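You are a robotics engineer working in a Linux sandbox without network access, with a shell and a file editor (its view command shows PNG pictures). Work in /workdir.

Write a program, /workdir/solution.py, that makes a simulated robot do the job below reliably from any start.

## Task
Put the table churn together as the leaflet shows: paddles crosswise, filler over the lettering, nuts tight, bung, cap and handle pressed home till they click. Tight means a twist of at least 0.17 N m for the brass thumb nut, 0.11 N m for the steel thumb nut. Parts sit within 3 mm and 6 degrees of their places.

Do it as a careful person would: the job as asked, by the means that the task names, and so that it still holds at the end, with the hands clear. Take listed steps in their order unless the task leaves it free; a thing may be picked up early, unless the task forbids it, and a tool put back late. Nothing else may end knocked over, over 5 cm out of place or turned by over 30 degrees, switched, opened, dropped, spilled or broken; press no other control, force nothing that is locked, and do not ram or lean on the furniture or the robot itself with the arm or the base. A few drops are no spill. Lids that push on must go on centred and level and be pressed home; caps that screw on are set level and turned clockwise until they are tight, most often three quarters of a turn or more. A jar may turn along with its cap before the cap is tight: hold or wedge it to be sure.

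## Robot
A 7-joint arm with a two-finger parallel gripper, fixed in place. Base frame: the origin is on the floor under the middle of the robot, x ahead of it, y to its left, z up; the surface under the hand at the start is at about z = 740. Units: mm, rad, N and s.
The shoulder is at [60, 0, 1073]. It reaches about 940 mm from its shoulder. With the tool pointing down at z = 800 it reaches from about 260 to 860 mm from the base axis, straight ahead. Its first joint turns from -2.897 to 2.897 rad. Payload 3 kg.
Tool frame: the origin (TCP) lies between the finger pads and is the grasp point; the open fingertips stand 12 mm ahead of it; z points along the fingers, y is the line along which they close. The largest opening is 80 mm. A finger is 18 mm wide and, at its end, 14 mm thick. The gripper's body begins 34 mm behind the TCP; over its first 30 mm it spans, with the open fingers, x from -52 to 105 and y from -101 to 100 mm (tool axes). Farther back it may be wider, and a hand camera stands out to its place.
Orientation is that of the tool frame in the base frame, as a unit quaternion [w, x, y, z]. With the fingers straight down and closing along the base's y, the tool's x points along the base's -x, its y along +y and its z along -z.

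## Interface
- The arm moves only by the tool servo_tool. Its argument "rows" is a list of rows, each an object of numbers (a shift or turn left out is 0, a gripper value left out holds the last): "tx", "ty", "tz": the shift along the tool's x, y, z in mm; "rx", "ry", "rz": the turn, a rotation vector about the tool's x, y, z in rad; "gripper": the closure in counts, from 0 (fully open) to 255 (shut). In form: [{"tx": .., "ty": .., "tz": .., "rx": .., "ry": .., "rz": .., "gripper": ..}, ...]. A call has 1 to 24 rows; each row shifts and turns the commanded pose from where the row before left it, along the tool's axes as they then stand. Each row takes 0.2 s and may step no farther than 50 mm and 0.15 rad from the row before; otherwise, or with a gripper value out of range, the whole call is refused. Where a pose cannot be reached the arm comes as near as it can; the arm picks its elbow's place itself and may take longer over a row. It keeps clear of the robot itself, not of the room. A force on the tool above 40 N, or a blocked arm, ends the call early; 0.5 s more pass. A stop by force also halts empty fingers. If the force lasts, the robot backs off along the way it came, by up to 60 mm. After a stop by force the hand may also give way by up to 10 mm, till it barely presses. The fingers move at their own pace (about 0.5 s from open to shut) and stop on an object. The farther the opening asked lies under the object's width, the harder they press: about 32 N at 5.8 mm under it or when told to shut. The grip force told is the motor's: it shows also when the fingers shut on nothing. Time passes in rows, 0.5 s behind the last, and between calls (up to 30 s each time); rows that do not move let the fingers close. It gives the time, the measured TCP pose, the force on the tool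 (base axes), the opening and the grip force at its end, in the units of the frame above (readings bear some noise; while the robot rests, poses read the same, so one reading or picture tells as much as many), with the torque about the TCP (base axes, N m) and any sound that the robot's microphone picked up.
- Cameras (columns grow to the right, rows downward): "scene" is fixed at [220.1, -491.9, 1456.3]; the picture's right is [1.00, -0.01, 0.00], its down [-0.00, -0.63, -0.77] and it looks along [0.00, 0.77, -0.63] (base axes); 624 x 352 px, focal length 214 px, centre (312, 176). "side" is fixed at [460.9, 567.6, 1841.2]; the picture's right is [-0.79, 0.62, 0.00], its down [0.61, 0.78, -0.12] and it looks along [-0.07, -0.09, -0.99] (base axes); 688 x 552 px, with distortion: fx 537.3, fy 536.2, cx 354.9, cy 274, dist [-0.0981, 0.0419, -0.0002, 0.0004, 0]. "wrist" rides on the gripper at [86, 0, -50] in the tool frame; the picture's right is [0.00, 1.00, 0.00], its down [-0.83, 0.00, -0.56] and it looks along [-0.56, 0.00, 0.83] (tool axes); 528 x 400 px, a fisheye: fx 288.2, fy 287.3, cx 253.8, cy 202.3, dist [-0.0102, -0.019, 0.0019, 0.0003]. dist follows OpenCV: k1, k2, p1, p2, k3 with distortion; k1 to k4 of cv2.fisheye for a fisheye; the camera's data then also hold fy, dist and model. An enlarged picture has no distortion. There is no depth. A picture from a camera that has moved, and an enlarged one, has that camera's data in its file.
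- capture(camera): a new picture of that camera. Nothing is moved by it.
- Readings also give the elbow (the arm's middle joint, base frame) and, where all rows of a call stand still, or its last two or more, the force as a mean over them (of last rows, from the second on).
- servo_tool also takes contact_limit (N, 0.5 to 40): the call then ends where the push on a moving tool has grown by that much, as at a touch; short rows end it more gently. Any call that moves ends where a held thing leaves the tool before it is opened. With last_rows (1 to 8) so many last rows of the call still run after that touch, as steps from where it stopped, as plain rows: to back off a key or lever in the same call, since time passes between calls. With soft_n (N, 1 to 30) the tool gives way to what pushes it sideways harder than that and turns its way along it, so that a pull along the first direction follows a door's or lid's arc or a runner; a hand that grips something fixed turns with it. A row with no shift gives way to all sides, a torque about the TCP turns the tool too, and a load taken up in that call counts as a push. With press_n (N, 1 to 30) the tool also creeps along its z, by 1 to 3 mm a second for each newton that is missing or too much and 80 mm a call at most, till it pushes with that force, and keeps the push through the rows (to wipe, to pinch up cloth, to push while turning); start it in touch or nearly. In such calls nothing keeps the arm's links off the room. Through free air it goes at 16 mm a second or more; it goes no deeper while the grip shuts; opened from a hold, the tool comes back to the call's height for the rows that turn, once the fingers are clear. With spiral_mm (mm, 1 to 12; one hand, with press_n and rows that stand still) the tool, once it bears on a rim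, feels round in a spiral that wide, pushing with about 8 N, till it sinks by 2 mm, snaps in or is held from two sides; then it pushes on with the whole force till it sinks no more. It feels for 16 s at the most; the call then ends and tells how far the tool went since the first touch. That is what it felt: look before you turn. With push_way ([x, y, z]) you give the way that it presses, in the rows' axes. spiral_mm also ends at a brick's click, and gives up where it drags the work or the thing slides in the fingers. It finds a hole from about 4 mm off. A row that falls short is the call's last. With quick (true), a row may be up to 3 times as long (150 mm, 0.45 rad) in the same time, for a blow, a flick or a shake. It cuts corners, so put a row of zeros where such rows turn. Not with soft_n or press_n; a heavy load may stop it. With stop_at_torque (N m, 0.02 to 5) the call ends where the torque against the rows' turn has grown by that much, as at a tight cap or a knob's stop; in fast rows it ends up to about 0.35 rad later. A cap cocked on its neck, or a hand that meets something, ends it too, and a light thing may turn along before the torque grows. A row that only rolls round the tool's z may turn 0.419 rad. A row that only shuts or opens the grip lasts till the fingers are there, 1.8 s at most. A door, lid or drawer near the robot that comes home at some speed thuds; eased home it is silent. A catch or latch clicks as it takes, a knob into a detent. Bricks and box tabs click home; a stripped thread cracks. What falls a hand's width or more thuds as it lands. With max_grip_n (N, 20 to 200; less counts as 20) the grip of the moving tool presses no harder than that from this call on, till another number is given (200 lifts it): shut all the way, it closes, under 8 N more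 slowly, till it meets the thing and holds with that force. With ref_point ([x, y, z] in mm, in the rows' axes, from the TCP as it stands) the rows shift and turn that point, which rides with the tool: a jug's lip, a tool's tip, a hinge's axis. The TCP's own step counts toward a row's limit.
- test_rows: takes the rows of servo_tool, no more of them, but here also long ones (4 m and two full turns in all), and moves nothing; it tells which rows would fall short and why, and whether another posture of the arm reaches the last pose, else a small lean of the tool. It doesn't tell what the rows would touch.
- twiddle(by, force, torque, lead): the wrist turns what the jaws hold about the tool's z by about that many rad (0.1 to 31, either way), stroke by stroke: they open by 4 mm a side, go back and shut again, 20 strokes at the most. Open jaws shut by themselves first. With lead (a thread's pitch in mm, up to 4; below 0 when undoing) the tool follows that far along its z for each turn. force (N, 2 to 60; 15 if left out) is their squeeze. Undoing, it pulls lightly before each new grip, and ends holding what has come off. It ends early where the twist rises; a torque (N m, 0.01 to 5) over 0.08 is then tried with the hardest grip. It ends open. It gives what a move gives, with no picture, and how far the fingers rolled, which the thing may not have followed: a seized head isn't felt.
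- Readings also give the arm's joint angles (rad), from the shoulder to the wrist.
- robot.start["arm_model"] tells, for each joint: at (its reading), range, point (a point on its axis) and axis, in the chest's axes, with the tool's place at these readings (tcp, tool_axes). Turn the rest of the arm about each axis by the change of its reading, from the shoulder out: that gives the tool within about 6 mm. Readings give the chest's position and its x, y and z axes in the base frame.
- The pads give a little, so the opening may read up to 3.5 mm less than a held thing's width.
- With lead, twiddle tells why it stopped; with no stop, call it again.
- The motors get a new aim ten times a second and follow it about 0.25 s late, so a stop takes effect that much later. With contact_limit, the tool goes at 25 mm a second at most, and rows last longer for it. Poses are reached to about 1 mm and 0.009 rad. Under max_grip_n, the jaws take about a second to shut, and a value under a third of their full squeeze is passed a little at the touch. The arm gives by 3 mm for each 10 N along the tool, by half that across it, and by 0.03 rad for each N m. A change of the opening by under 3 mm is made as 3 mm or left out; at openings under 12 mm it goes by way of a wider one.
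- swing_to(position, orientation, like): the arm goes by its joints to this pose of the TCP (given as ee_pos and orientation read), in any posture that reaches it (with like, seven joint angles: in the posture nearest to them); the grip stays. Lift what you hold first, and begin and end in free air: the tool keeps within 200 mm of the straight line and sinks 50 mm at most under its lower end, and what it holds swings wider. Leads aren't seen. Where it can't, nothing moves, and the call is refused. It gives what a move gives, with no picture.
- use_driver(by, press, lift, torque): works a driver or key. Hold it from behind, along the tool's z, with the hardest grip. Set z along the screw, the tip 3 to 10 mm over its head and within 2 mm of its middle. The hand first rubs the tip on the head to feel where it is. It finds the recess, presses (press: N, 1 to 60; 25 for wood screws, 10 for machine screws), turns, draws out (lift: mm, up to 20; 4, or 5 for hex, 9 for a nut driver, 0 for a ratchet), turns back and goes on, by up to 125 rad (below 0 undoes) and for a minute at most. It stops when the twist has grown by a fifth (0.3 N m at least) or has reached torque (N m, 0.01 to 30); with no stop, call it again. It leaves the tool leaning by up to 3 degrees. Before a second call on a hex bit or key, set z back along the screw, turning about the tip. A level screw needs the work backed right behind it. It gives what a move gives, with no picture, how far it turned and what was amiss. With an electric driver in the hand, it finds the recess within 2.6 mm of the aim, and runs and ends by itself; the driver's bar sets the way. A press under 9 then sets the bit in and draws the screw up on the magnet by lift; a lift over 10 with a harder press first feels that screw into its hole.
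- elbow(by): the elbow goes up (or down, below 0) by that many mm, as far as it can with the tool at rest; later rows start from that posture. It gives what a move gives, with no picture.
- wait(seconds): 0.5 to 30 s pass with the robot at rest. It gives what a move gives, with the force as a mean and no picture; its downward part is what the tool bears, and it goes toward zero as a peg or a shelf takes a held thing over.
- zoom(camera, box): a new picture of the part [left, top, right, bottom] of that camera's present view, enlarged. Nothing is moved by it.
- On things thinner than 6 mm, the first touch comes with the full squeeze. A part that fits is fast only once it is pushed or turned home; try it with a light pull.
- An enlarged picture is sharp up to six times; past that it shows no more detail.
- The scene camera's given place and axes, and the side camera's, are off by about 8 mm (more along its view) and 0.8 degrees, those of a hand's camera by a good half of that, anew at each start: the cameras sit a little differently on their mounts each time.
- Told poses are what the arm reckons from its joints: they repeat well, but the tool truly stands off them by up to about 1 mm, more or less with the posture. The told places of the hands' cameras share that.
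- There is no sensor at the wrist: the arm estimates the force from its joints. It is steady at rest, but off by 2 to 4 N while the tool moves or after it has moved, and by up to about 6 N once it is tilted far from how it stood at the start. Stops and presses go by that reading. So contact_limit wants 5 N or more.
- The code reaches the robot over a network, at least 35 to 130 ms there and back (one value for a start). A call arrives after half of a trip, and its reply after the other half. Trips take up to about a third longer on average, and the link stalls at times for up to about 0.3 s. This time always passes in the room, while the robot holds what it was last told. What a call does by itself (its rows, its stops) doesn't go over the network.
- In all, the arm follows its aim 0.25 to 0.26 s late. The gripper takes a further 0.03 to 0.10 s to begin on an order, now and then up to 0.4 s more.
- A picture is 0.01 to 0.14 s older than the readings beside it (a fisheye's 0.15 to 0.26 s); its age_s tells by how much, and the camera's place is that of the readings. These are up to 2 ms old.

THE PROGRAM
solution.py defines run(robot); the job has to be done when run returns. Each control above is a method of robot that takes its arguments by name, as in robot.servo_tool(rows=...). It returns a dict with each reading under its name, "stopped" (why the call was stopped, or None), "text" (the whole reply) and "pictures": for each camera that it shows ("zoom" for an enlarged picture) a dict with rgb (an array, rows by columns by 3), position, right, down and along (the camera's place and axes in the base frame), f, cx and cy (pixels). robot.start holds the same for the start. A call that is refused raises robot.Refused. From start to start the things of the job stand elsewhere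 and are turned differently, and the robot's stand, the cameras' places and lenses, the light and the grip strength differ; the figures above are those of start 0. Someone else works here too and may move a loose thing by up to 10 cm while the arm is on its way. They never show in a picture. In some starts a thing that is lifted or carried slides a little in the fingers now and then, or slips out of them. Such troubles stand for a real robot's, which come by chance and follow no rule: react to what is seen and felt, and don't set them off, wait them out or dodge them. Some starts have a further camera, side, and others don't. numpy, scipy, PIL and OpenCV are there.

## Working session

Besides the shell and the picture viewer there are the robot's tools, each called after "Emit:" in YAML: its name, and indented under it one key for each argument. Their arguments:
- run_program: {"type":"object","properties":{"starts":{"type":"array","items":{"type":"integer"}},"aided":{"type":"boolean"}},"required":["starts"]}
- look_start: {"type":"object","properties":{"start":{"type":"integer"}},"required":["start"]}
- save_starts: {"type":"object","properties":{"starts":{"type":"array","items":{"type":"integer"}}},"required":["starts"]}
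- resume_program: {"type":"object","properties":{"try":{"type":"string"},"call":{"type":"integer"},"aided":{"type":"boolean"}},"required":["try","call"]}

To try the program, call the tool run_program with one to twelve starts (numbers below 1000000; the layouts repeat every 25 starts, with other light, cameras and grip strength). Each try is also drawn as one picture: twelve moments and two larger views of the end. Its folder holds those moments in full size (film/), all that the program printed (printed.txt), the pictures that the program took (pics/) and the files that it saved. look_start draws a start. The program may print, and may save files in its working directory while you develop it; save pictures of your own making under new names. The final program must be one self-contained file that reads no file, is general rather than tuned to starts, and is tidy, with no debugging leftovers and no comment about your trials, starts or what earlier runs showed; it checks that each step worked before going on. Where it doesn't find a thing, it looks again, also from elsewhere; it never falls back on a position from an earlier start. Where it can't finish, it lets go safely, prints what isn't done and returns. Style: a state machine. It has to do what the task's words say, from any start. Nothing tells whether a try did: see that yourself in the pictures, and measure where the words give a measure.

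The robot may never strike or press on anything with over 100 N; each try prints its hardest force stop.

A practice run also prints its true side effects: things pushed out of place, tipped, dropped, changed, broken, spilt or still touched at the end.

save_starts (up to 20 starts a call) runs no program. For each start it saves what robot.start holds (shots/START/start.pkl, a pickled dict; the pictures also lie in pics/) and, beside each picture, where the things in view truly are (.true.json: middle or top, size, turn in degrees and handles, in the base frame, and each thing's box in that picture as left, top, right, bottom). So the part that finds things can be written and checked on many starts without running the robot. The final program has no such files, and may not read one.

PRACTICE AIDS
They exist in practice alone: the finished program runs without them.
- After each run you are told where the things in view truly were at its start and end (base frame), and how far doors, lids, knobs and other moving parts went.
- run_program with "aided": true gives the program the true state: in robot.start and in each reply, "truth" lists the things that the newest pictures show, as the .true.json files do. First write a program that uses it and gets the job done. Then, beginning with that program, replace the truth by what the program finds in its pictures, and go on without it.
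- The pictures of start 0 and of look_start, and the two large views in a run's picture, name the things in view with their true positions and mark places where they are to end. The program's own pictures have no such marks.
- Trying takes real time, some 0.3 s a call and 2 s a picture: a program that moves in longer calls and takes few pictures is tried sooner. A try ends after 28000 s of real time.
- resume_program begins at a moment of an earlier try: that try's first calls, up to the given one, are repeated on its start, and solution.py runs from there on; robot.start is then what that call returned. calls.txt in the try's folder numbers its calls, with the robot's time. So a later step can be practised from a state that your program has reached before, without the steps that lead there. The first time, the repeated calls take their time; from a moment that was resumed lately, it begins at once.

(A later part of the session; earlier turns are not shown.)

```bash
cd /workdir; cat src/p2_vision.py src/p3_arm.py
```

```text
# ---------------------------------------------------------------- pictures and fitting

FREE, FIXED = 1e3, 1e-4
SURE = 0.42     # the agreement from which a fit is believed
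ON_TABLE = (FREE, FREE, 0.3, FIXED, FIXED, 1.0)


class View:
    """An enlarged wrist picture with the tool's pose; the mount is shared and refined in place."""

    def __init__(self, picture, tool, opening, mount, load=None):
        self.image = picture['rgb'].astype(np.float32)
        self.focal, self.centre = picture['f'], np.array([picture['cx'], picture['cy']]) - 0.5
        self.tool, self.mount, self.hand = tool, mount, hand_shape(round(opening, 1))
        self.blinds = [(self.hand, tool)] + ([(load[0], tool @ load[1])] if load else [])
        self._maps = {}

    @property
    def camera(self):
        return self.tool @ self.mount

    def project(self, points):
        seen = apply(inverse(self.camera), points)
        return seen[..., :2] / np.maximum(seen[..., 2:], 1.0) * self.focal + self.centre

    def on_level(self, pixels, z):
        flat = (np.asarray(pixels, float) - self.centre) / self.focal
        ways = np.concatenate([flat, np.ones_like(flat[..., :1])], -1) @ self.camera[:3, :3].T
        return self.camera[:3, 3] + ways * (z - self.camera[2, 3]) / ways[..., 2:]

    def scale(self, point):
        """Pixels to the millimetre at that point."""
        return self.focal / max(apply(inverse(self.camera), point)[2], 1.0)

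    def shows(self, points, others=(), margin=4):
        pixels, eye = self.project(points), self.camera[:3, 3]
        shown = ((pixels > margin) & (pixels < np.array(self.image.shape[1::-1]) - margin)).all(1)
        for shape, frame in [*self.blinds, *others]:
            shown &= ~shape.hides(apply(inverse(frame), points), apply(inverse(frame), eye), 0.3)
        return shown

    def colours(self, pixels):
        pixels = np.atleast_3d(pixels.T).T.astype(np.float32)
        return cv2.remap(self.image, pixels[..., 0], pixels[..., 1], cv2.INTER_LINEAR, borderMode=cv2.BORDER_REPLICATE)

    def edges(self, shape, frame, others=()):
        """The shape's visible edge points in the base frame, their pixels and their normals there."""
        eye = apply(inverse(frame), self.camera[:3, 3])
        local, tangents = shape.edges(eye)
        points = apply(frame, local)
        shown = shape is self.hand or self.shows(points, others) & ~shape.hides(local, eye, -0.15)
        points, tangents = points[shown].reshape(-1, 3), tangents[shown].reshape(-1, 3) @ frame[:3, :3].T
        pixels = self.project(points)
        along = unit(self.project(points + 0.1 * tangents) - pixels)
        return points, pixels, along[:, ::-1] * (-1, 1)

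    def nearest_edges(self, pixels, normals, radius):
        """How far along each normal the picture's likeliest edge lies, and its strength from 0 to 1."""
        steps = np.arange(-np.ceil(radius) - 2, np.ceil(radius) + 2.1, 0.5)
        across, along = pixels[:, None] + normals[:, None] * steps[:, None], normals[:, None, ::-1] * (1, -1)
        profile = sum(self.colours(across + offset * along) for offset in (-2, -1, 0, 1, 2)) / 5
        slope = 2 * np.linalg.norm(gaussian_filter1d(profile, 1.6, axis=1, order=1), axis=2)
        before, here, after = slope[:, :-2], slope[:, 1:-1], slope[:, 2:]
        strength = ((here >= before) & (here > after) & (here > 1.5)) * here / (here + 5)
        best = (strength * np.exp(-1.4 * (steps[1:-1] / radius) ** 2)).argmax(1)
        before, here, after, strength = (a[np.arange(len(best)), best] for a in (before, here, after, strength))
        return steps[1:-1][best] + np.clip(0.25 * (before - after) / (before - 2 * here + after - 1e-6), -0.5, 0.5), strength

    def edge_maps(self, slack):
        """For twelve directions of the normal: the strongest such edge within slack pixels."""
        if slack not in self._maps:
            smooth = cv2.GaussianBlur(self.image, (0, 0), 0.9)
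            gx, gy = (cv2.Sobel(smooth, cv2.CV_32F, a, 1 - a, scale=1 / 8) for a in (1, 0))
            cos, sin = (gx * gx - gy * gy).sum(2), 2 * (gx * gy).sum(2)
            power = np.hypot(cos, sin) + 1e-6
            strength = power / (power + 25)
            disc = cv2.getStructuringElement(cv2.MORPH_ELLIPSE, (2 * slack + 1,) * 2)
            maps = [strength * np.maximum((cos * np.cos(a) + sin * np.sin(a)) / power, 0) ** 3 for a in around(12)]
            self._maps[slack] = np.array([cv2.blur(cv2.dilate(m.astype(np.float32), disc), (slack + 1 | 1,) * 2) for m in maps])
        return self._maps[slack]

    def equations(self, shape, frame, others, radius, pivot):
        """Rows that tie a small shift and turn of the shape, in the pivot's axes, to the edges found."""
        points, pixels, normals = self.edges(shape, frame, others)
        if len(points) < 8:
            return np.zeros((0, 6)), np.zeros(0), np.zeros(0), 1.0
        offsets, strength = self.nearest_edges(pixels, normals, radius)
        seen = apply(inverse(self.camera), points)
        pull = np.c_[normals, -(normals * seen[:, :2]).sum(1) / seen[:, 2]] * self.focal / seen[:, 2:]
        pull = pull @ self.camera[:3, :3].T @ pivot[:3, :3]
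        rows = np.c_[pull, np.cross(apply(inverse(pivot), points), pull)]
        return rows, offsets, strength, np.hypot(0.45, 0.08 * self.scale(points.mean(0)))


def solve(blocks, error, spread, radius):
    """The robust least-squares step for blocks of edge equations and a prior of that spread."""
    prior = 1 / np.asarray(spread, float) ** 2
    step = np.zeros(len(prior))
    for _ in range(5):
        matrix, vector = np.diag(prior), -prior * error
        for rows, offsets, strength, noise in blocks:
            weight = strength / (1 + ((offsets - rows @ step) / max(noise, radius / 4)) ** 2) / noise ** 2
            weight = weight * min(1, 60 / max(len(rows), 1))
            matrix, vector = matrix + (rows.T * weight) @ rows, vector + (rows.T * weight) @ offsets
        step = np.linalg.solve(matrix, vector)
    return step


def nudge(pivot, step):
    return pivot @ pose(step[:3], rotation(step[3:])) @ inverse(pivot)


def departure(frame, prior, pivot):
    change = inverse(pivot) @ frame @ inverse(prior) @ pivot
    return np.r_[change[:3, 3], rotation_vector(change[:3, :3])]


def agreement(blocks):
    """The share of a model's edges that the pictures bear out."""
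    hits = [strength * np.exp(-0.5 * (offsets / (1.6 * noise)) ** 2) for _, offsets, strength, noise in blocks]
    return sum(h.sum() for h in hits) / max(sum(map(len, hits)), 25)


def fit(views, shape, frame, spread, others=(), pivot=None, prior=None, radii=(6, 4, 3, 2)):
    """Refines a pose; spread tells how far it may shift and turn from the prior in the pivot's axes."""
    prior = frame if prior is None else prior
    pivot = pose(prior[:3, 3]) if pivot is None else pivot
    for radius in radii:
        blocks = [view.equations(shape, frame, others, radius, pivot) for view in views]
        frame = nudge(pivot, solve(blocks, departure(frame, prior, pivot), spread, radius)) @ frame
    return frame, agreement([view.equations(shape, frame, others, 3, pivot) for view in views])


def search(view, shape, starts, reach, ways, others, count, cells=12):
    """The likeliest poses among the starts, each shifted by up to reach along the two ways."""
    scale = view.scale(apply(starts[0], shape.middle))
    pitch = max(min(reach / cells, 3.0), 1.5 / scale)
    maps = view.edge_maps(int(np.clip(round(0.6 * pitch * scale), 1, 8)))
    line = pitch * np.arange(-round(reach / pitch), round(reach / pitch) + 1)
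    shifts = np.stack(np.meshgrid(line, line), -1).reshape(-1, 2) @ np.array(ways)
    found = []
    for start in starts:
        points, _, normals = view.edges(shape, start, others)
        if len(points) < 8:
            continue
        every = len(points) // 160 + 1
        bins = np.round(np.arctan2(normals[::every, 1], normals[::every, 0]) * 12 / np.pi).astype(int) % 12
        pixels = np.round(view.project(points[::every] + shifts[:, None])).astype(int)
        pixels = np.clip(pixels, 0, np.array(maps.shape[:0:-1]) - 1)
        scores = maps[bins, pixels[..., 1], pixels[..., 0]].mean(1)
        for _ in range(2):
            best = scores.argmax()
            found.append((scores[best], shifted(start, shifts[best])))
            scores[np.linalg.norm(shifts - shifts[best], axis=1) < 2.5 * pitch] = -1
    return [frame for _, frame in sorted(found, key=lambda item: -item[0])[:count]]


def locate(views, shape, starts, reach, spread=ON_TABLE, others=(), ways=(X, Y), count=3, **options):
    """Searches the first view, fits in all of them and gives the best pose with its agreement."""
    guesses = search(views[0], shape, starts, reach, ways, others, count)
    fits = [fit(views, shape, guess, spread, others, **options) for guess in guesses]
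    return max(fits, key=lambda item: item[1], default=(starts[0], 0.0))


def pad_view(views):
    """From pictures of one framing: the dark finger pads alone, with all that is lighter wiped out."""
    view = copy.copy(views[0])
    lightest = np.max([v.image for v in views], 0).mean(2, keepdims=True)
    view.image, view._maps = np.minimum(lightest, 0.75 * np.median(lightest)).repeat(3, 2), {}
    return view


def calibrate_on_pads(view):
    """Shifts the camera's mount till the finger pads show where they are."""
    starts = [shifted(view.tool, depth * view.camera[:3, 2]) for depth in spaced(-14, 14, 2)]
    hand, agreed = locate([view], view.hand, starts, 12, (FREE,) * 3 + (FIXED,) * 3, (), view.camera[:3, :2].T, 6, radii=(3, 2, 2))
    if agreed > SURE:
        view.mount[:3, 3] -= apply(inverse(view.tool), hand[:3, 3])
    return agreed > SURE


def calibrate(views, pads, shape, frame):
    """Refines the camera's mount from views of one standing thing and of the finger pads."""
    mount, first, start = pads.mount, pads.mount.copy(), frame
    spread = (4, 4, 4, 0.015, 0.015, 0.015, FREE, FREE, 1.0, 0.002, 0.002, 1.0)
    for radius in (12, 9, 6, 4, 3, 2, 2):
        blocks, pivot = [], pose(start[:3, 3])
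        for view in views:
            rows, *rest = view.equations(shape, frame, (), radius, pivot)
            blocks.append((np.c_[-view.equations(shape, frame, (), radius, view.camera)[0], rows], *rest))
        rows, *rest = pads.equations(pads.hand, pads.tool, (), min(radius, 4), pads.camera)
        blocks += [(np.c_[-rows, 0 * rows], *rest)] * 3
        step = solve(blocks, np.r_[departure(mount, first, first), departure(frame, start, pivot)], spread, radius)
        mount[:] = mount @ pose(step[:3], rotation(step[3:6]))
        frame = nudge(pivot, step[6:]) @ frame
    return frame, agreement(blocks[:len(views)])


# ---------------------------------------------------------------- the arm

SHOULDER = np.array([60.0, 0.0, 1073.0])
UPPER_ARM, FOREARM, FULL_STRETCH, EASY_STRETCH = 326.6, 392.8, 712.0, 700.0
TWIST_RANGE = (-2.0, 3.57)
DOWN = turn(Y, np.pi)
OPEN, TIPS = 80.0, 12.0
UPPER_HAND = (Block((20, 94), (-18, 18), (-90, -45)), Block((94, 107), (-18, 18), (-90, -60)),
              Block((-52, -20), (-50, 50), (-100, -45)), Block((-62, 62), (-104, 104), (-150, -100)))


def bearing(point):
    return np.arctan2(point[1] - SHOULDER[1], point[0] - SHOULDER[0])


def distance_out(point):
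    return np.hypot(point[0] - SHOULDER[0], point[1] - SHOULDER[1])


def place_at(angle, distance, z=TABLE):
    return SHOULDER * (1, 1, 0) + distance * heading(angle) + z * Z


def pointing_down(place, yaw, lean=0.0):
    """A tool pose; at yaw = bearing the camera is on the robot's side, and a lean lowers it."""
    return standing(place, yaw) @ turn(Y, -lean) @ DOWN


def arm_points(tool):
    """Flange, wrist and elbow with the elbow up, and the bend between forearm and tool."""
    along = tool[:3, 2]
    flange = tool[:3, 3] - 207 * along
    out = heading(bearing(flange))
    wrist = flange - 88 * unit(np.cross(along, np.cross(Z, out)))
    span = np.linalg.norm(wrist - SHOULDER)
    slope = np.arcsin((wrist[2] - SHOULDER[2]) / span)
    slope -= np.arccos(min(1, (span ** 2 + FOREARM ** 2 - UPPER_ARM ** 2) / (2 * span * FOREARM)))
    elbow = wrist - FOREARM * (np.cos(slope) * out + np.sin(slope) * Z)
    return flange, wrist, elbow, slope - 0.21 - np.arctan2(along[2], along @ out)


def stretch(tool):
    return np.linalg.norm(arm_points(tool)[1] - SHOULDER)


def to_polar(tool):
    """Bearing, distance, height, twist about the vertical and the two tilts of a tool pose."""
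    place = tool[:3, 3]
    axes = (turn(Z, -bearing(place)) @ tool @ DOWN)[:3, :3]
    tilt = unit(np.cross(Z, axes[:, 2])) * tilt_of(axes)
    twist = wrapped(yaw_of(rotation(-tilt) @ axes) - np.mean(TWIST_RANGE)) + np.mean(TWIST_RANGE)
    return np.array([bearing(place), distance_out(place), place[2], twist, *tilt[:2]])


def from_polar(polar):
    angle, distance, z, twist, *tilt = polar
    return standing(place_at(angle, distance, z), angle) @ pose(axes=rotation([*tilt, 0])) @ turn(Z, twist) @ DOWN


def in_reach(tool, limit=FULL_STRETCH):
    return (270 < stretch(tool) <= limit and arm_points(tool)[3] > -0.42
            and TWIST_RANGE[0] < to_polar(tool)[3] < TWIST_RANGE[1])


def drawn_in(tool, limit):
    """The pose moved toward the shoulder's axis as far as the arm is too short for it."""
    for _ in range(3):
        tool = shifted(tool, -max(stretch(tool) - limit, 0) * heading(bearing(tool[:3, 3])))
    return tool


def arc(start, goal, limit):
    """The way round the shoulder from start to goal."""
    a, b = to_polar(start), to_polar(goal)
    b[0] = a[0] + wrapped(b[0] - a[0])
    return lambda share: drawn_in(from_polar(a + share * (b - a)), limit)


def straight(start, goal):
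    swing = rotation_vector(start[:3, :3].T @ goal[:3, :3])
    return lambda share: pose(start[:3, 3] + share * (goal[:3, 3] - start[:3, 3]), start[:3, :3] @ rotation(share * swing))


def gap(a, b):
    """Distance and angle between two poses."""
    return np.linalg.norm(a[:3, 3] - b[:3, 3]), np.linalg.norm(rotation_vector(a[:3, :3].T @ b[:3, :3]))


def rows_through(poses):
    steps = [inverse(a) @ b for a, b in zip(poses, poses[1:])]
    return [dict(zip(('tx', 'ty', 'tz', 'rx', 'ry', 'rz'), map(float, (*s[:3, 3], *rotation_vector(s[:3, :3])))))
            for s in steps]


def grip_row(opening):
    return {'gripper': round(255 * (1 - min(opening, OPEN) / OPEN))}


@lru_cache(maxsize=None)
def hand_boxes(opening):
    return np.array([(b.x, b.y, b.z) for b in (*hand_shape(opening).solids, *UPPER_HAND)], float)


def height_over_table(tool, opening):
    return tool[2, 3] + (hand_boxes(round(opening)) * tool[2, :3, None]).min(2).sum(1).min() - TABLE


def clearance(tool, opening, cloud, load=None):
    """The least distance of hand, wrist and load from the obstacle points and the table, up to 22 mm."""
    boxes, least = hand_boxes(round(opening)), height_over_table(tool, opening) + 1
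    if load is not None:
        boxes = np.concatenate([boxes, [np.c_[load.min(0), load.max(0)]]])
        least = min(least, apply(tool, load)[:, 2].min() - TABLE)
    local = apply(inverse(tool), cloud)
    for axis, low, high in zip(range(3), boxes[..., 0].min(0), boxes[..., 1].max(0)):
        local = local[abs(local[:, axis] - (low + high) / 2) < (high - low) / 2 + 22]
    outside = np.maximum(np.maximum(boxes[..., 0] - local[:, None], local[:, None] - boxes[..., 1]), 0)
    least = min(least, np.sqrt((outside ** 2).sum(2).min(initial=22 ** 2)))
    joints = [tool[:3, 3] - 150 * tool[:3, 2], *arm_points(tool)[:3]] if least > 0 else []
    for a, b, radius in zip(joints, joints[1:], (55, 65, 75)):
        high = cloud[cloud[:, 2] > min(a[2], b[2]) - radius - 22] - a
        share = np.clip(high @ (b - a) / ((b - a) @ (b - a)), 0, 1)[:, None]
        least = min(least, np.linalg.norm(high - share * (b - a), axis=1).min(initial=1e3) - radius)
    return least


class Arm:
    """Moves the robot and takes its pictures."""

    def __init__(self, robot):
        self.robot, self.clicks = robot, 0
        self.lens = robot.start['pictures']['wrist']
        self._note(robot.start)
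        self.told_mount = inverse(self.tool) @ self._camera(self.lens)
        if 'arm_model' in robot.start:
            axes = squared_up(np.array(robot.start['arm_model']['tool_axes']) @ robot.start['chest axes']).T
            self.told_mount = inverse(pose(self.tool[:3, 3], axes)) @ self._camera(self.lens)
        self.mount = self.told_mount.copy()

    @staticmethod
    def _camera(picture):
        return pose(picture['position'], squared_up([picture['right'], picture['down'], picture['along']]).T)

    def _note(self, reply):
        w, x, y, z = reply['orientation']
        self.reply, self.tool = reply, pose(reply['ee_pos'], Rotation.from_quat([x, y, z, w]).as_matrix())
        self.opening = reply['grip_width']
        self.clicks += 'snap' in str(reply.get('heard')) or 'click' in str(reply.get('heard'))

    def call(self, control, **arguments):
        try:
            self._note(getattr(self.robot, control)(**arguments))
        except self.robot.Refused as refusal:
            raise Trouble(f'{control} was refused: {refusal}') from refusal
        return self.reply

    def grip(self, opening):
        self.call('servo_tool', rows=[grip_row(opening), {}])

    def spin(self, start, angle, opening):
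        """One stroke on a free-running nut: back to the start, shut, turn clockwise and open."""
        count, back = int(np.ceil(angle / 0.4)), yaw_of(inverse(self.tool) @ start)
        rows = [{'rz': float(back / count)}] * count + rows_through([self.tool @ turn(Z, back), start])
        rows += [{}, grip_row(0)] + [{'rz': float(angle / count)}] * count + [{}, {}, grip_row(opening)]
        if stopped := self.call('servo_tool', rows=rows)['stopped']:
            raise Trouble(f'the nut was not turned: {stopped}')

    def follow(self, path, speed=42.0, rest=1):
        """Runs along a path in free air, easing in and out; speed is in mm a row."""
        shares = np.linspace(0, 1, 17)
        poses = [path(share) for share in shares]
        costs = np.cumsum([0] + [max(np.divide(gap(a, b), (speed, 0.13))) + 1e-6 for a, b in zip(poses, poses[1:])])
        calls = int(np.ceil(costs[-1] / 17))
        paces = np.r_[0, 0.25, 0.6, np.ones(max(0, int(np.ceil(costs[-1] / calls - 1.7)))), 0.6, 0.25]
        for index in range(calls):
            marks = np.interp((index + paces.cumsum() / paces.sum()) / calls * costs[-1], costs, shares)
            stopped = self.call('servo_tool', rows=rows_through([path(mark) for mark in marks]) + [{}] * rest)['stopped']
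            if stopped:
                raise Trouble(f'a move was stopped: {stopped}')

    def move(self, goal, speed=20.0, rest=3):
        """Goes straight to the goal; after a full rest it has to be there."""
        self.follow(straight(self.tool, goal), speed, rest)
        if rest >= 3 and max(np.divide(gap(self.tool, goal), (3.5, 0.035))) > 1:
            raise Trouble('the arm fell short of its goal')

    def lift_elbow(self):
        if abs(self.reply['joint angles'][2]) > 0.6:
            self.call('elbow', by=60.0)

    def swing(self, goal):
        """Goes by the joints, high over the table, into the plain posture with the elbow up, if there is a way."""
        angle, _, _, twist, *_ = to_polar(goal)
        x, y, z, w = Rotation.from_matrix(goal[:3, :3]).as_quat().tolist()
        with suppress(Trouble):
            self.call('swing_to', position=goal[:3, 3].tolist(), orientation=[w, x, y, z],
                      like=[float(angle), 0.3, 0.0, 1.9, 0.0, 1.0, float(-twist)])

    def travel(self, goal, cloud, load=None):
        """Goes up, across and down, no higher than the obstacles ask."""
        limit = max(EASY_STRETCH, min(stretch(self.tool), 718), stretch(goal))
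        for height in max(self.tool[2, 3], goal[2, 3]) + np.arange(0, 320, 20):
            a, b = (shifted(end, (height - end[2, 3]) * Z) for end in (self.tool, goal))
            across = arc(a, b, limit)
            count = int(max(np.divide(gap(a, b), (14, 0.12)))) + 2
            if all(clearance(across(share), self.opening, cloud, load) > 12 for share in np.linspace(0, 1, count)):
                break
        for end in (across(0), across(1)):
            if max(np.divide(gap(self.tool, end), (2, 0.02))) > 1 and gap(end, goal)[0] > 8:
                self.follow(arc(self.tool, end, limit))
                self.lift_elbow()
        self.follow(arc(self.tool, goal, limit + 1), rest=3)
        self.lift_elbow()
        if max(np.divide(gap(self.tool, goal), (15, 0.08))) > 1:
            raise Trouble('the arm does not get there')

    def feel(self, goal, limit=7.0, step=1.0):
        """Creeps toward the goal and tells whether it touched something on the way."""
        count = max(1, int(np.ceil(max(np.divide(gap(self.tool, goal), (step, 0.02))))))
        path = straight(self.tool, goal)
        rows = rows_through([path(share) for share in np.linspace(0, 1, count + 1)])
        for first in range(0, count, 24):
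            if self.call('servo_tool', rows=rows[first:first + 24], contact_limit=limit)['stopped']:
                return True
        return False

    def viewpoint(self, target, distance, yaw, slant):
        """The tool pose that looks at the target from that far, slanted so much from the vertical."""
        tool = pointing_down(target, yaw, slant - tilt_of(self.mount))
        return shifted(tool, target - apply(tool @ self.mount, distance * Z))

    def look(self, points=None, load=None):
        """An enlarged picture that takes in the points, or the widest one; a load is a shape and its pose in the hand."""
        frame, size, middle = np.array(self.lens['rgb'].shape[1::-1]), 380.0, np.array([self.lens['cx'], self.lens['cy']])
        if points is not None:
            seen = apply(inverse(self.tool @ self.mount), points)
            off_axis = np.arctan2(np.linalg.norm(seen[:, :2], axis=1), seen[:, 2])
            pixels = np.clip(middle + self.lens['f'] * off_axis[:, None] * unit(seen[:, :2]), 0, frame)
            size, middle = np.clip(np.ptp(pixels, axis=0).max(), 88, size), (pixels.min(0) + pixels.max(0)) / 2
        corner = np.clip(middle - size / 2, 0, frame - size)
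        picture = self.robot.zoom(camera='wrist', box=[float(v) for v in (*corner, *(corner + size))])['pictures']['zoom']
        self.tool = pose(self.tool[:3, 3], (self._camera(picture) @ inverse(self.told_mount))[:3, :3])
        return View(picture, self.tool, self.opening, self.mount, load)
```

```bash
cd /workdir; cat src/p4_parts.py src/p5_table.py
```

```text
# ---------------------------------------------------------------- the parts and the leaflet's steps

@dataclass
class Pinch:
    """The line or face on which a leaning hand may take a part; with no axis to close along, it is round there."""
    low: tuple
    high: tuple
    width: float
    axis: np.ndarray = None
    play: float = 0.0       # how far off that axis the fingers may close on an upright part
    floor: float = 0.0      # the height of the part's own shoulder that the fingertips have to clear

    def points(self):
        return np.array(list(product(*[spaced(a, b, 1) for a, b in zip(self.low, self.high)])))


@dataclass(eq=False)
class Kind:
    """A sort of part and how it is gripped, in its own axes."""
    name: str
    shape: Shape
    tint: tuple             # of its main body, against the table's colour
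    area: float             # that it covers on the table
    symmetry: int = 0       # how often it matches itself in a turn; 0 if it is round
    width: float = 0.0      # between the fingers, for a grip from straight above
    grip: tuple = (0, 0)    # (x, z) of the tool's point in that grip
    grip_turns: int = 24    # how many ways round the fingers may take it so
    pinches: tuple = ()
    falls: tuple = ()       # (pitch, roll) of the other attitudes in which it comes to rest
    likeness: tuple = ()    # changes of pose after which it looks nearly the same

    def turns(self, count):
        """So many turns to the full circle, as far as they differ for this kind."""
        return around(max(1, count // self.symmetry), 2 * np.pi / self.symmetry) if self.symmetry else np.zeros(1)


def round_kind(name, shape, tint, area, width, grip, waist, falls, likeness=()):
    pinch = Pinch((0, 0, waist[0]), (0, 0, waist[1]), width)
    return Kind(name, shape, tint, area, 0, width, (0, grip), 24, (pinch,), falls, likeness)


def nut_kind(name, radius, height, tint, area, grip):
    return round_kind(name, nut_shape(radius, height), tint, area, round(2 * radius - 0.6, 1), grip, (3, height),
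                      (ON_SIDE, ON_HEAD), (pose(height * Z) @ turn(X, np.pi),))


PALE_WOOD, DARK_WOOD, BRASS, STEEL = (0.16, 0.3, -0.1), (0.46, 0.32, -0.9), (0.25, 0.65, -0.5), (0.03, 0.03, -0.4)
ON_SIDE, ON_HEAD = (QUARTER, 0), (np.pi, 0)
CROCK = Kind('crock', crock_shape(), (0.5, 0.42, -0.9), 14000, 2)
HOLDER = Kind('spindle holder', holder_shape(), (0.3, 0.28, -0.45), 3700, 4)
SPINDLE = Kind('spindle', spindle_shape(), STEEL, 1500, 4, 10, (0, 128), 4,
               (Pinch((0, -5, 110), (0, 5, 130), 10, X), Pinch((-5, 0, 110), (5, 0, 130), 10, Y)), ((1.61, 0),))
PADDLE = Kind('paddle', paddle_shape(), PALE_WOOD, 1300, 2, 24, (0, 22), 2,
              (Pinch((0, 0, 6), (0, 0, 24), 24, Y, 0.5),
               *[Pinch((26 * side, 0, 0), (50 * side, 0, 24), 8, Y) for side in (-1, 1)],
               *[Pinch((26 * side, -4, 12), (50 * side, 4, 12), 24, Z) for side in (-1, 1)]),
              ((QUARTER, QUARTER), (QUARTER, QUARTER + 0.16), (QUARTER, QUARTER - 0.16), ON_SIDE))
LID = Kind('lid', lid_shape(), PALE_WOOD, 13500, 1, 26, (30, 21.5), 2,
           (*[Pinch((15 * side, 0, 10), (35 * side, 0, BAR_TOP), 26, Y, 0, DISC_TOP) for side in (-1, 1)],
            Pinch((0, POST_Y, 24), (0, POST_Y, 41), 8, None, 0, BAR_TOP)))
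WHEEL = Kind('wheel', wheel_shape(), (0.8, 0.15, -1.0), 3600, 1, 20, (0, 22), 2,
             (Pinch((0, 0, 8), (0, 0, WHEEL_HUB), 20, Y, 0.5, 6.5),), (), tuple(turn(Z, a) for a in around(4)[1:]))
PINION = Kind('pinion', pinion_shape(), BRASS, 600, 4, 21, (0, 22), 24,
              (Pinch((0, 0, 0), (0, 0, 8), 28.4), Pinch((0, 0, 9), (0, 0, 20), 21, None, 0, 8)),
              (ON_SIDE, (1.85, 0), ON_HEAD), (turn(Z, -np.pi / 6), turn(Z, np.pi / 6)))
BRASS_NUT = nut_kind('brass nut', 11.45, 14, BRASS, 420, 16)
STEEL_NUT = nut_kind('steel nut', 10.45, 12, STEEL, 370, 15)
COLLAR = round_kind('collar', collar_shape(), DARK_WOOD, 550, 25.8, 15, (0, 14), (ON_SIDE,))
BUNG = round_kind('bung', bung_shape(), PALE_WOOD, 680, 29, 24, (8, 23), (ON_SIDE, ON_HEAD))
CAP = round_kind('cap', cap_shape(), (0.2, 0.1, -1.3), 280, 18, 16, (0, 13.5), (ON_SIDE, ON_HEAD))
HANDLE = round_kind('handle', handle_shape(), DARK_WOOD, 800, 21, 35, (24, 37), ((1.46, 0),))
STUD = stud_shape()


@dataclass(eq=False)
class Thing:
    kind: Kind
    frame: np.ndarray
    mounted: bool = False
    slack: float = 0.0      # the turns that a nut can still make freely

    @property
    def place(self):
        return self.frame[:3, 3]

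    @property
    def cloud(self):
        return apply(self.frame, self.kind.shape.cloud)


class Finish(Enum):
    REST = auto()       # set down on its seat
    SLIDE = auto()      # let go on the spindle, to slide down to its seat
    PRESS = auto()      # pressed home till it clicks
    RUN_DOWN = auto()   # turned till it nearly bears, so that the lid stays level
    TIGHTEN = auto()    # turned till it is tight, and its fellow after it


@dataclass
class Step:
    """A part goes to its seat on a base; it meets peg or hole at the height entry, both in the base's axes."""
    name: str
    kind: Kind
    base: Kind
    seat: tuple
    entry: float
    finish: Finish = Finish.REST
    proud: float = 0.0      # how far over its seat the fingers leave it
    torque: float = 0.0


FOOT, LID_SEAT = 8.0, 100.0
STEPS = (
    Step('spindle', SPINDLE, CROCK, (0, 0, FOOT), BEARING_TOP),
    Step('first paddle', PADDLE, SPINDLE, (0, 0, FLANGE[1]), SPINDLE_LENGTH, Finish.SLIDE, 79),
    Step('collar', COLLAR, SPINDLE, (0, 0, FLANGE[1] + 24), SPINDLE_LENGTH, Finish.SLIDE, 62),
    Step('second paddle', PADDLE, SPINDLE, (0, 0, FLANGE[1] + 38), SPINDLE_LENGTH, Finish.SLIDE, 41),
    Step('lid', LID, CROCK, (0, 0, LID_SEAT), FOOT + SPINDLE_LENGTH),
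    Step('first brass nut', BRASS_NUT, LID, (STUD_X, 0, LUG_TOP), STUD_TOP - LID_SEAT, Finish.RUN_DOWN, 6.2),
    Step('second brass nut', BRASS_NUT, LID, (-STUD_X, 0, LUG_TOP), STUD_TOP - LID_SEAT, Finish.TIGHTEN, 6.2, 0.17),
    Step('bung', BUNG, LID, (0, FILLER_Y, 0), DISC_TOP, Finish.PRESS, 5),
    Step('pinion', PINION, SPINDLE, (0, 0, LID_SEAT + BAR_TOP - FOOT), SPINDLE_LENGTH),
    Step('cap', CAP, SPINDLE, (0, 0, 140), SPINDLE_LENGTH, Finish.PRESS, 2),
    Step('wheel', WHEEL, LID, (0, POST_Y, POST_BOSS), POST_TOP),
    Step('steel nut', STEEL_NUT, LID, (0, POST_Y, 43), POST_TOP, Finish.TIGHTEN, 6.2, 0.11),
    Step('handle', HANDLE, WHEEL, (CRANK_X, 0, CRANK_BOSS), CRANK_TOP, Finish.PRESS, 1),
)


# ---------------------------------------------------------------- what lies on the table

def tints(colours, white):
    """Red over green, green over blue and lightness, as logarithms against the table's colour."""
    red, green, blue = np.moveaxis(np.log((colours + 8) / (white + 8)), -1, 0)
    return np.stack([red - green, green - blue, green], -1)


def table_white(views):
    pixels = np.vstack([cv2.blur(view.image, (5, 5))[:320:6, ::6].reshape(-1, 3) for view in views])
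    return np.median(pixels[pixels[:, 2] > np.percentile(pixels[:, 2], 65)], 0)


def disc(radius):
    return cv2.getStructuringElement(cv2.MORPH_ELLIPSE, (2 * radius + 1,) * 2)


def bare_table(view, white):
    """The mask of the pixels that show the bare table."""
    tint = tints(cv2.GaussianBlur(view.image, (0, 0), 1.0), white)
    slope = np.hypot(*np.gradient(tint[..., 2]))
    marked = (np.hypot(tint[..., 0], tint[..., 1]) > 0.15) | (tint[..., 2] < -0.9) | (slope > 0.035)
    height, width = marked.shape
    coarse = np.stack(np.meshgrid(np.arange(2, width, 4), np.arange(2, height, 4)), -1)
    open_view = view.shows(view.on_level(coarse, TABLE).reshape(-1, 3), margin=0).reshape(coarse.shape[:2])
    open_view = cv2.resize(cv2.erode(np.uint8(open_view), disc(3)), (width, height), interpolation=cv2.INTER_NEAREST)
    plain = open_view & (1 - cv2.morphologyEx(np.uint8(marked), cv2.MORPH_CLOSE, disc(3)))
    _, labels, stats, _ = cv2.connectedComponentsWithStats(plain, connectivity=4)
    return np.uint8(plain & (stats[labels, cv2.CC_STAT_AREA] > 7000))


class TableMap:
    """A grid over the table: what no view showed bare is covered, till a known thing explains it."""
    CELL, HALF = 2.0, 1100.0

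    def __init__(self, views, white):
        bare = np.zeros((int(2 * self.HALF / self.CELL),) * 2, np.uint8)
        for view in views:
            corners = np.float32([(0, 0), (1, 0), (1, 1), (0, 1)]) * np.float32(view.image.shape[1::-1])
            warp = cv2.getPerspectiveTransform(corners, np.float32(self.cells(view.on_level(corners, TABLE + 9))))
            bare |= cv2.warpPerspective(bare_table(view, white), warp, bare.shape, flags=cv2.INTER_NEAREST)
        _, labels = cv2.connectedComponents(bare, connectivity=4)
        self.covered = np.uint8(labels != np.bincount(labels[bare > 0], minlength=2).argmax())

    def cells(self, points):
        return (points[..., :2] - SHOULDER[:2] + self.HALF) / self.CELL

    def cover(self, points, grid=None):
        """Whether the table is covered at each of the points."""
        cells = np.clip(np.round(self.cells(points)).astype(int), 0, len(self.covered) - 1)
        return (self.covered if grid is None else grid)[cells[..., 1], cells[..., 0]] > 0

    def patches(self, at_edges=False):
        """The points of each covered patch in reach that is small enough to be a part; at_edges adds bumps on larger ones."""
        covered = cv2.morphologyEx(self.covered, cv2.MORPH_OPEN, disc(1))
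        if at_edges:
            covered = cv2.morphologyEx(covered & ~cv2.morphologyEx(covered, cv2.MORPH_OPEN, disc(38)), cv2.MORPH_OPEN, disc(3))
        _, labels, stats, _ = cv2.connectedComponentsWithStats(covered, connectivity=4)
        areas, patches = stats[:, cv2.CC_STAT_AREA] * self.CELL ** 2, []
        for label in np.flatnonzero((70 < areas) & (areas < 45000)):
            flat = np.argwhere(labels == label)[:, ::-1] * self.CELL - self.HALF + SHOULDER[:2]
            patches.append(np.c_[flat, np.full(len(flat), TABLE)])
        return sorted((p for p in patches if 250 < distance_out(p.mean(0)) < 960), key=lambda p: bearing(p[0]))

    def explain(self, thing):
        hull = cv2.convexHull(np.round(self.cells(thing.cloud)).astype(np.int32))
        cv2.fillConvexPoly(self.covered, hull, 0)
        cv2.polylines(self.covered, [hull], True, 0, 7)

    def scenery(self):
        """Points over whatever else stands on the table, taken to rise steeply from its front edge."""
        distances = spaced(300, 1080, 7)
        points = np.array([place_at(a, distances[:, None]) for a in spaced(-np.pi, np.pi, 0.018)])
        grid = self.covered
        for operation, radius in ((cv2.MORPH_OPEN, 2), (cv2.MORPH_CLOSE, 12), (cv2.MORPH_OPEN, 6)):
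            grid = cv2.morphologyEx(grid, operation, disc(radius))
        covered = self.cover(points, grid)
        depth = distances - np.maximum.accumulate(np.where(covered, -np.inf, distances), axis=1)
        top = points[covered & (depth < 280)] + np.minimum(10 + 1.4 * depth[covered & (depth < 280)], 270)[:, None] * Z
        return np.vstack([top, points[covered & (depth < 10)] + 5 * Z])


def footprint(thing):
    """The table's cells under a thing."""
    cells = np.unique(np.round(thing.cloud[:, :2] / TableMap.CELL), axis=0)
    return np.c_[cells * TableMap.CELL, np.full(len(cells), TABLE)]


def tint_match(view, kind, frame, white):
    """From 0 to 1: how well the colour at that pose suits the kind."""
    points = apply(frame, kind.shape.patch)
    points = points[view.shows(points)]
    if len(points) < 6:
        return 0.0
    tint = tints(np.median(view.colours(view.project(points)[None])[0], 0), white)
    return np.exp(-0.5 * np.linalg.norm((tint - kind.tint) / (0.25, 0.3, 0.9)) ** 2)


def lettering(view, frame, others):
    """The share of blue on the crock's wall at its -y side, or None if the view doesn't face that."""
    ways = np.array([heading(a - QUARTER) for a in spaced(-0.55, 0.55, 0.015)])
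    points = apply(frame, np.vstack([63.2 * ways + z * Z for z in spaced(18, 62, 1)]))
    shown = view.shows(points, [(CROCK.shape, frame), *others])
    if shown.mean() < 0.5 or unit(view.camera[:3, 3] - points.mean(0)) @ frame[:3, 1] > -0.25:
        return None
    colours = view.colours(view.project(points[shown])[None])[0]
    return np.mean(tints(colours, np.median(colours, 0))[:, :2].sum(1) < -0.3)


def on_table(kind, frame):
    """The pose raised or lowered till the part touches the table."""
    return shifted(frame, (TABLE - apply(frame, kind.shape.cloud)[:, 2].min()) * Z)


def resting_poses(kind, place, pitch, roll):
    """The part in that attitude, turned all ways, with its middle over the place."""
    frame = turn(Y, pitch) @ turn(Z, roll)
    frame = on_table(kind, shifted(frame, -apply(frame, kind.shape.middle)))
    count = max(24, round(np.ptp(kind.shape.cloud, axis=0).max() * (0.6 if kind.symmetry < 2 else 1.2)))
    return [standing(place * (1, 1, 0), a) @ frame for a in (kind.turns(count) if pitch in (0, np.pi) else around(count))]


def freedom(kind, frame):
    """How far a fit may shift and turn a part that rests on the table."""
    if abs(frame[2, 2]) < 0.99:
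        return FREE, FREE, 1.0, 0.05, 0.05, 0.3
    return FREE, FREE, 0.5, FIXED, FIXED, 1.0 if kind.symmetry else FIXED


def locate_part(views, kind, starts, reach, spread, others):
    """Like locate, and then tells the part's pose from those that look nearly the same."""
    best = locate(views, kind.shape, starts, reach, spread, others)
    rivals = [locate(views, kind.shape, [best[0] @ change], min(reach, 4), spread, others, count=2) for change in kind.likeness]
    return max([best, *rivals], key=lambda item: item[1])


def recognise(view, kind, patch, white, others, fallen):
    """The best pose of that kind within the patch, and how well edges and colour bear it out."""
    reach = 7 + np.sqrt(max(len(patch) * TableMap.CELL ** 2 - 1.5 * kind.area, 0.003 * kind.area))
    attitudes = [(0, 0), *kind.falls] if fallen or kind is HANDLE else [(0, 0)]
    starts = [resting_poses(kind, patch.mean(0), *attitude) for attitude in attitudes[kind is SPINDLE:]]
    frame, agreed = max((locate_part([view], kind, poses, reach, freedom(kind, poses[0]), others) for poses in starts),
                        key=lambda item: item[1], default=(None, 0.0))
    return frame, agreed and agreed * (0.6 + 0.4 * tint_match(view, kind, frame, white))
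```

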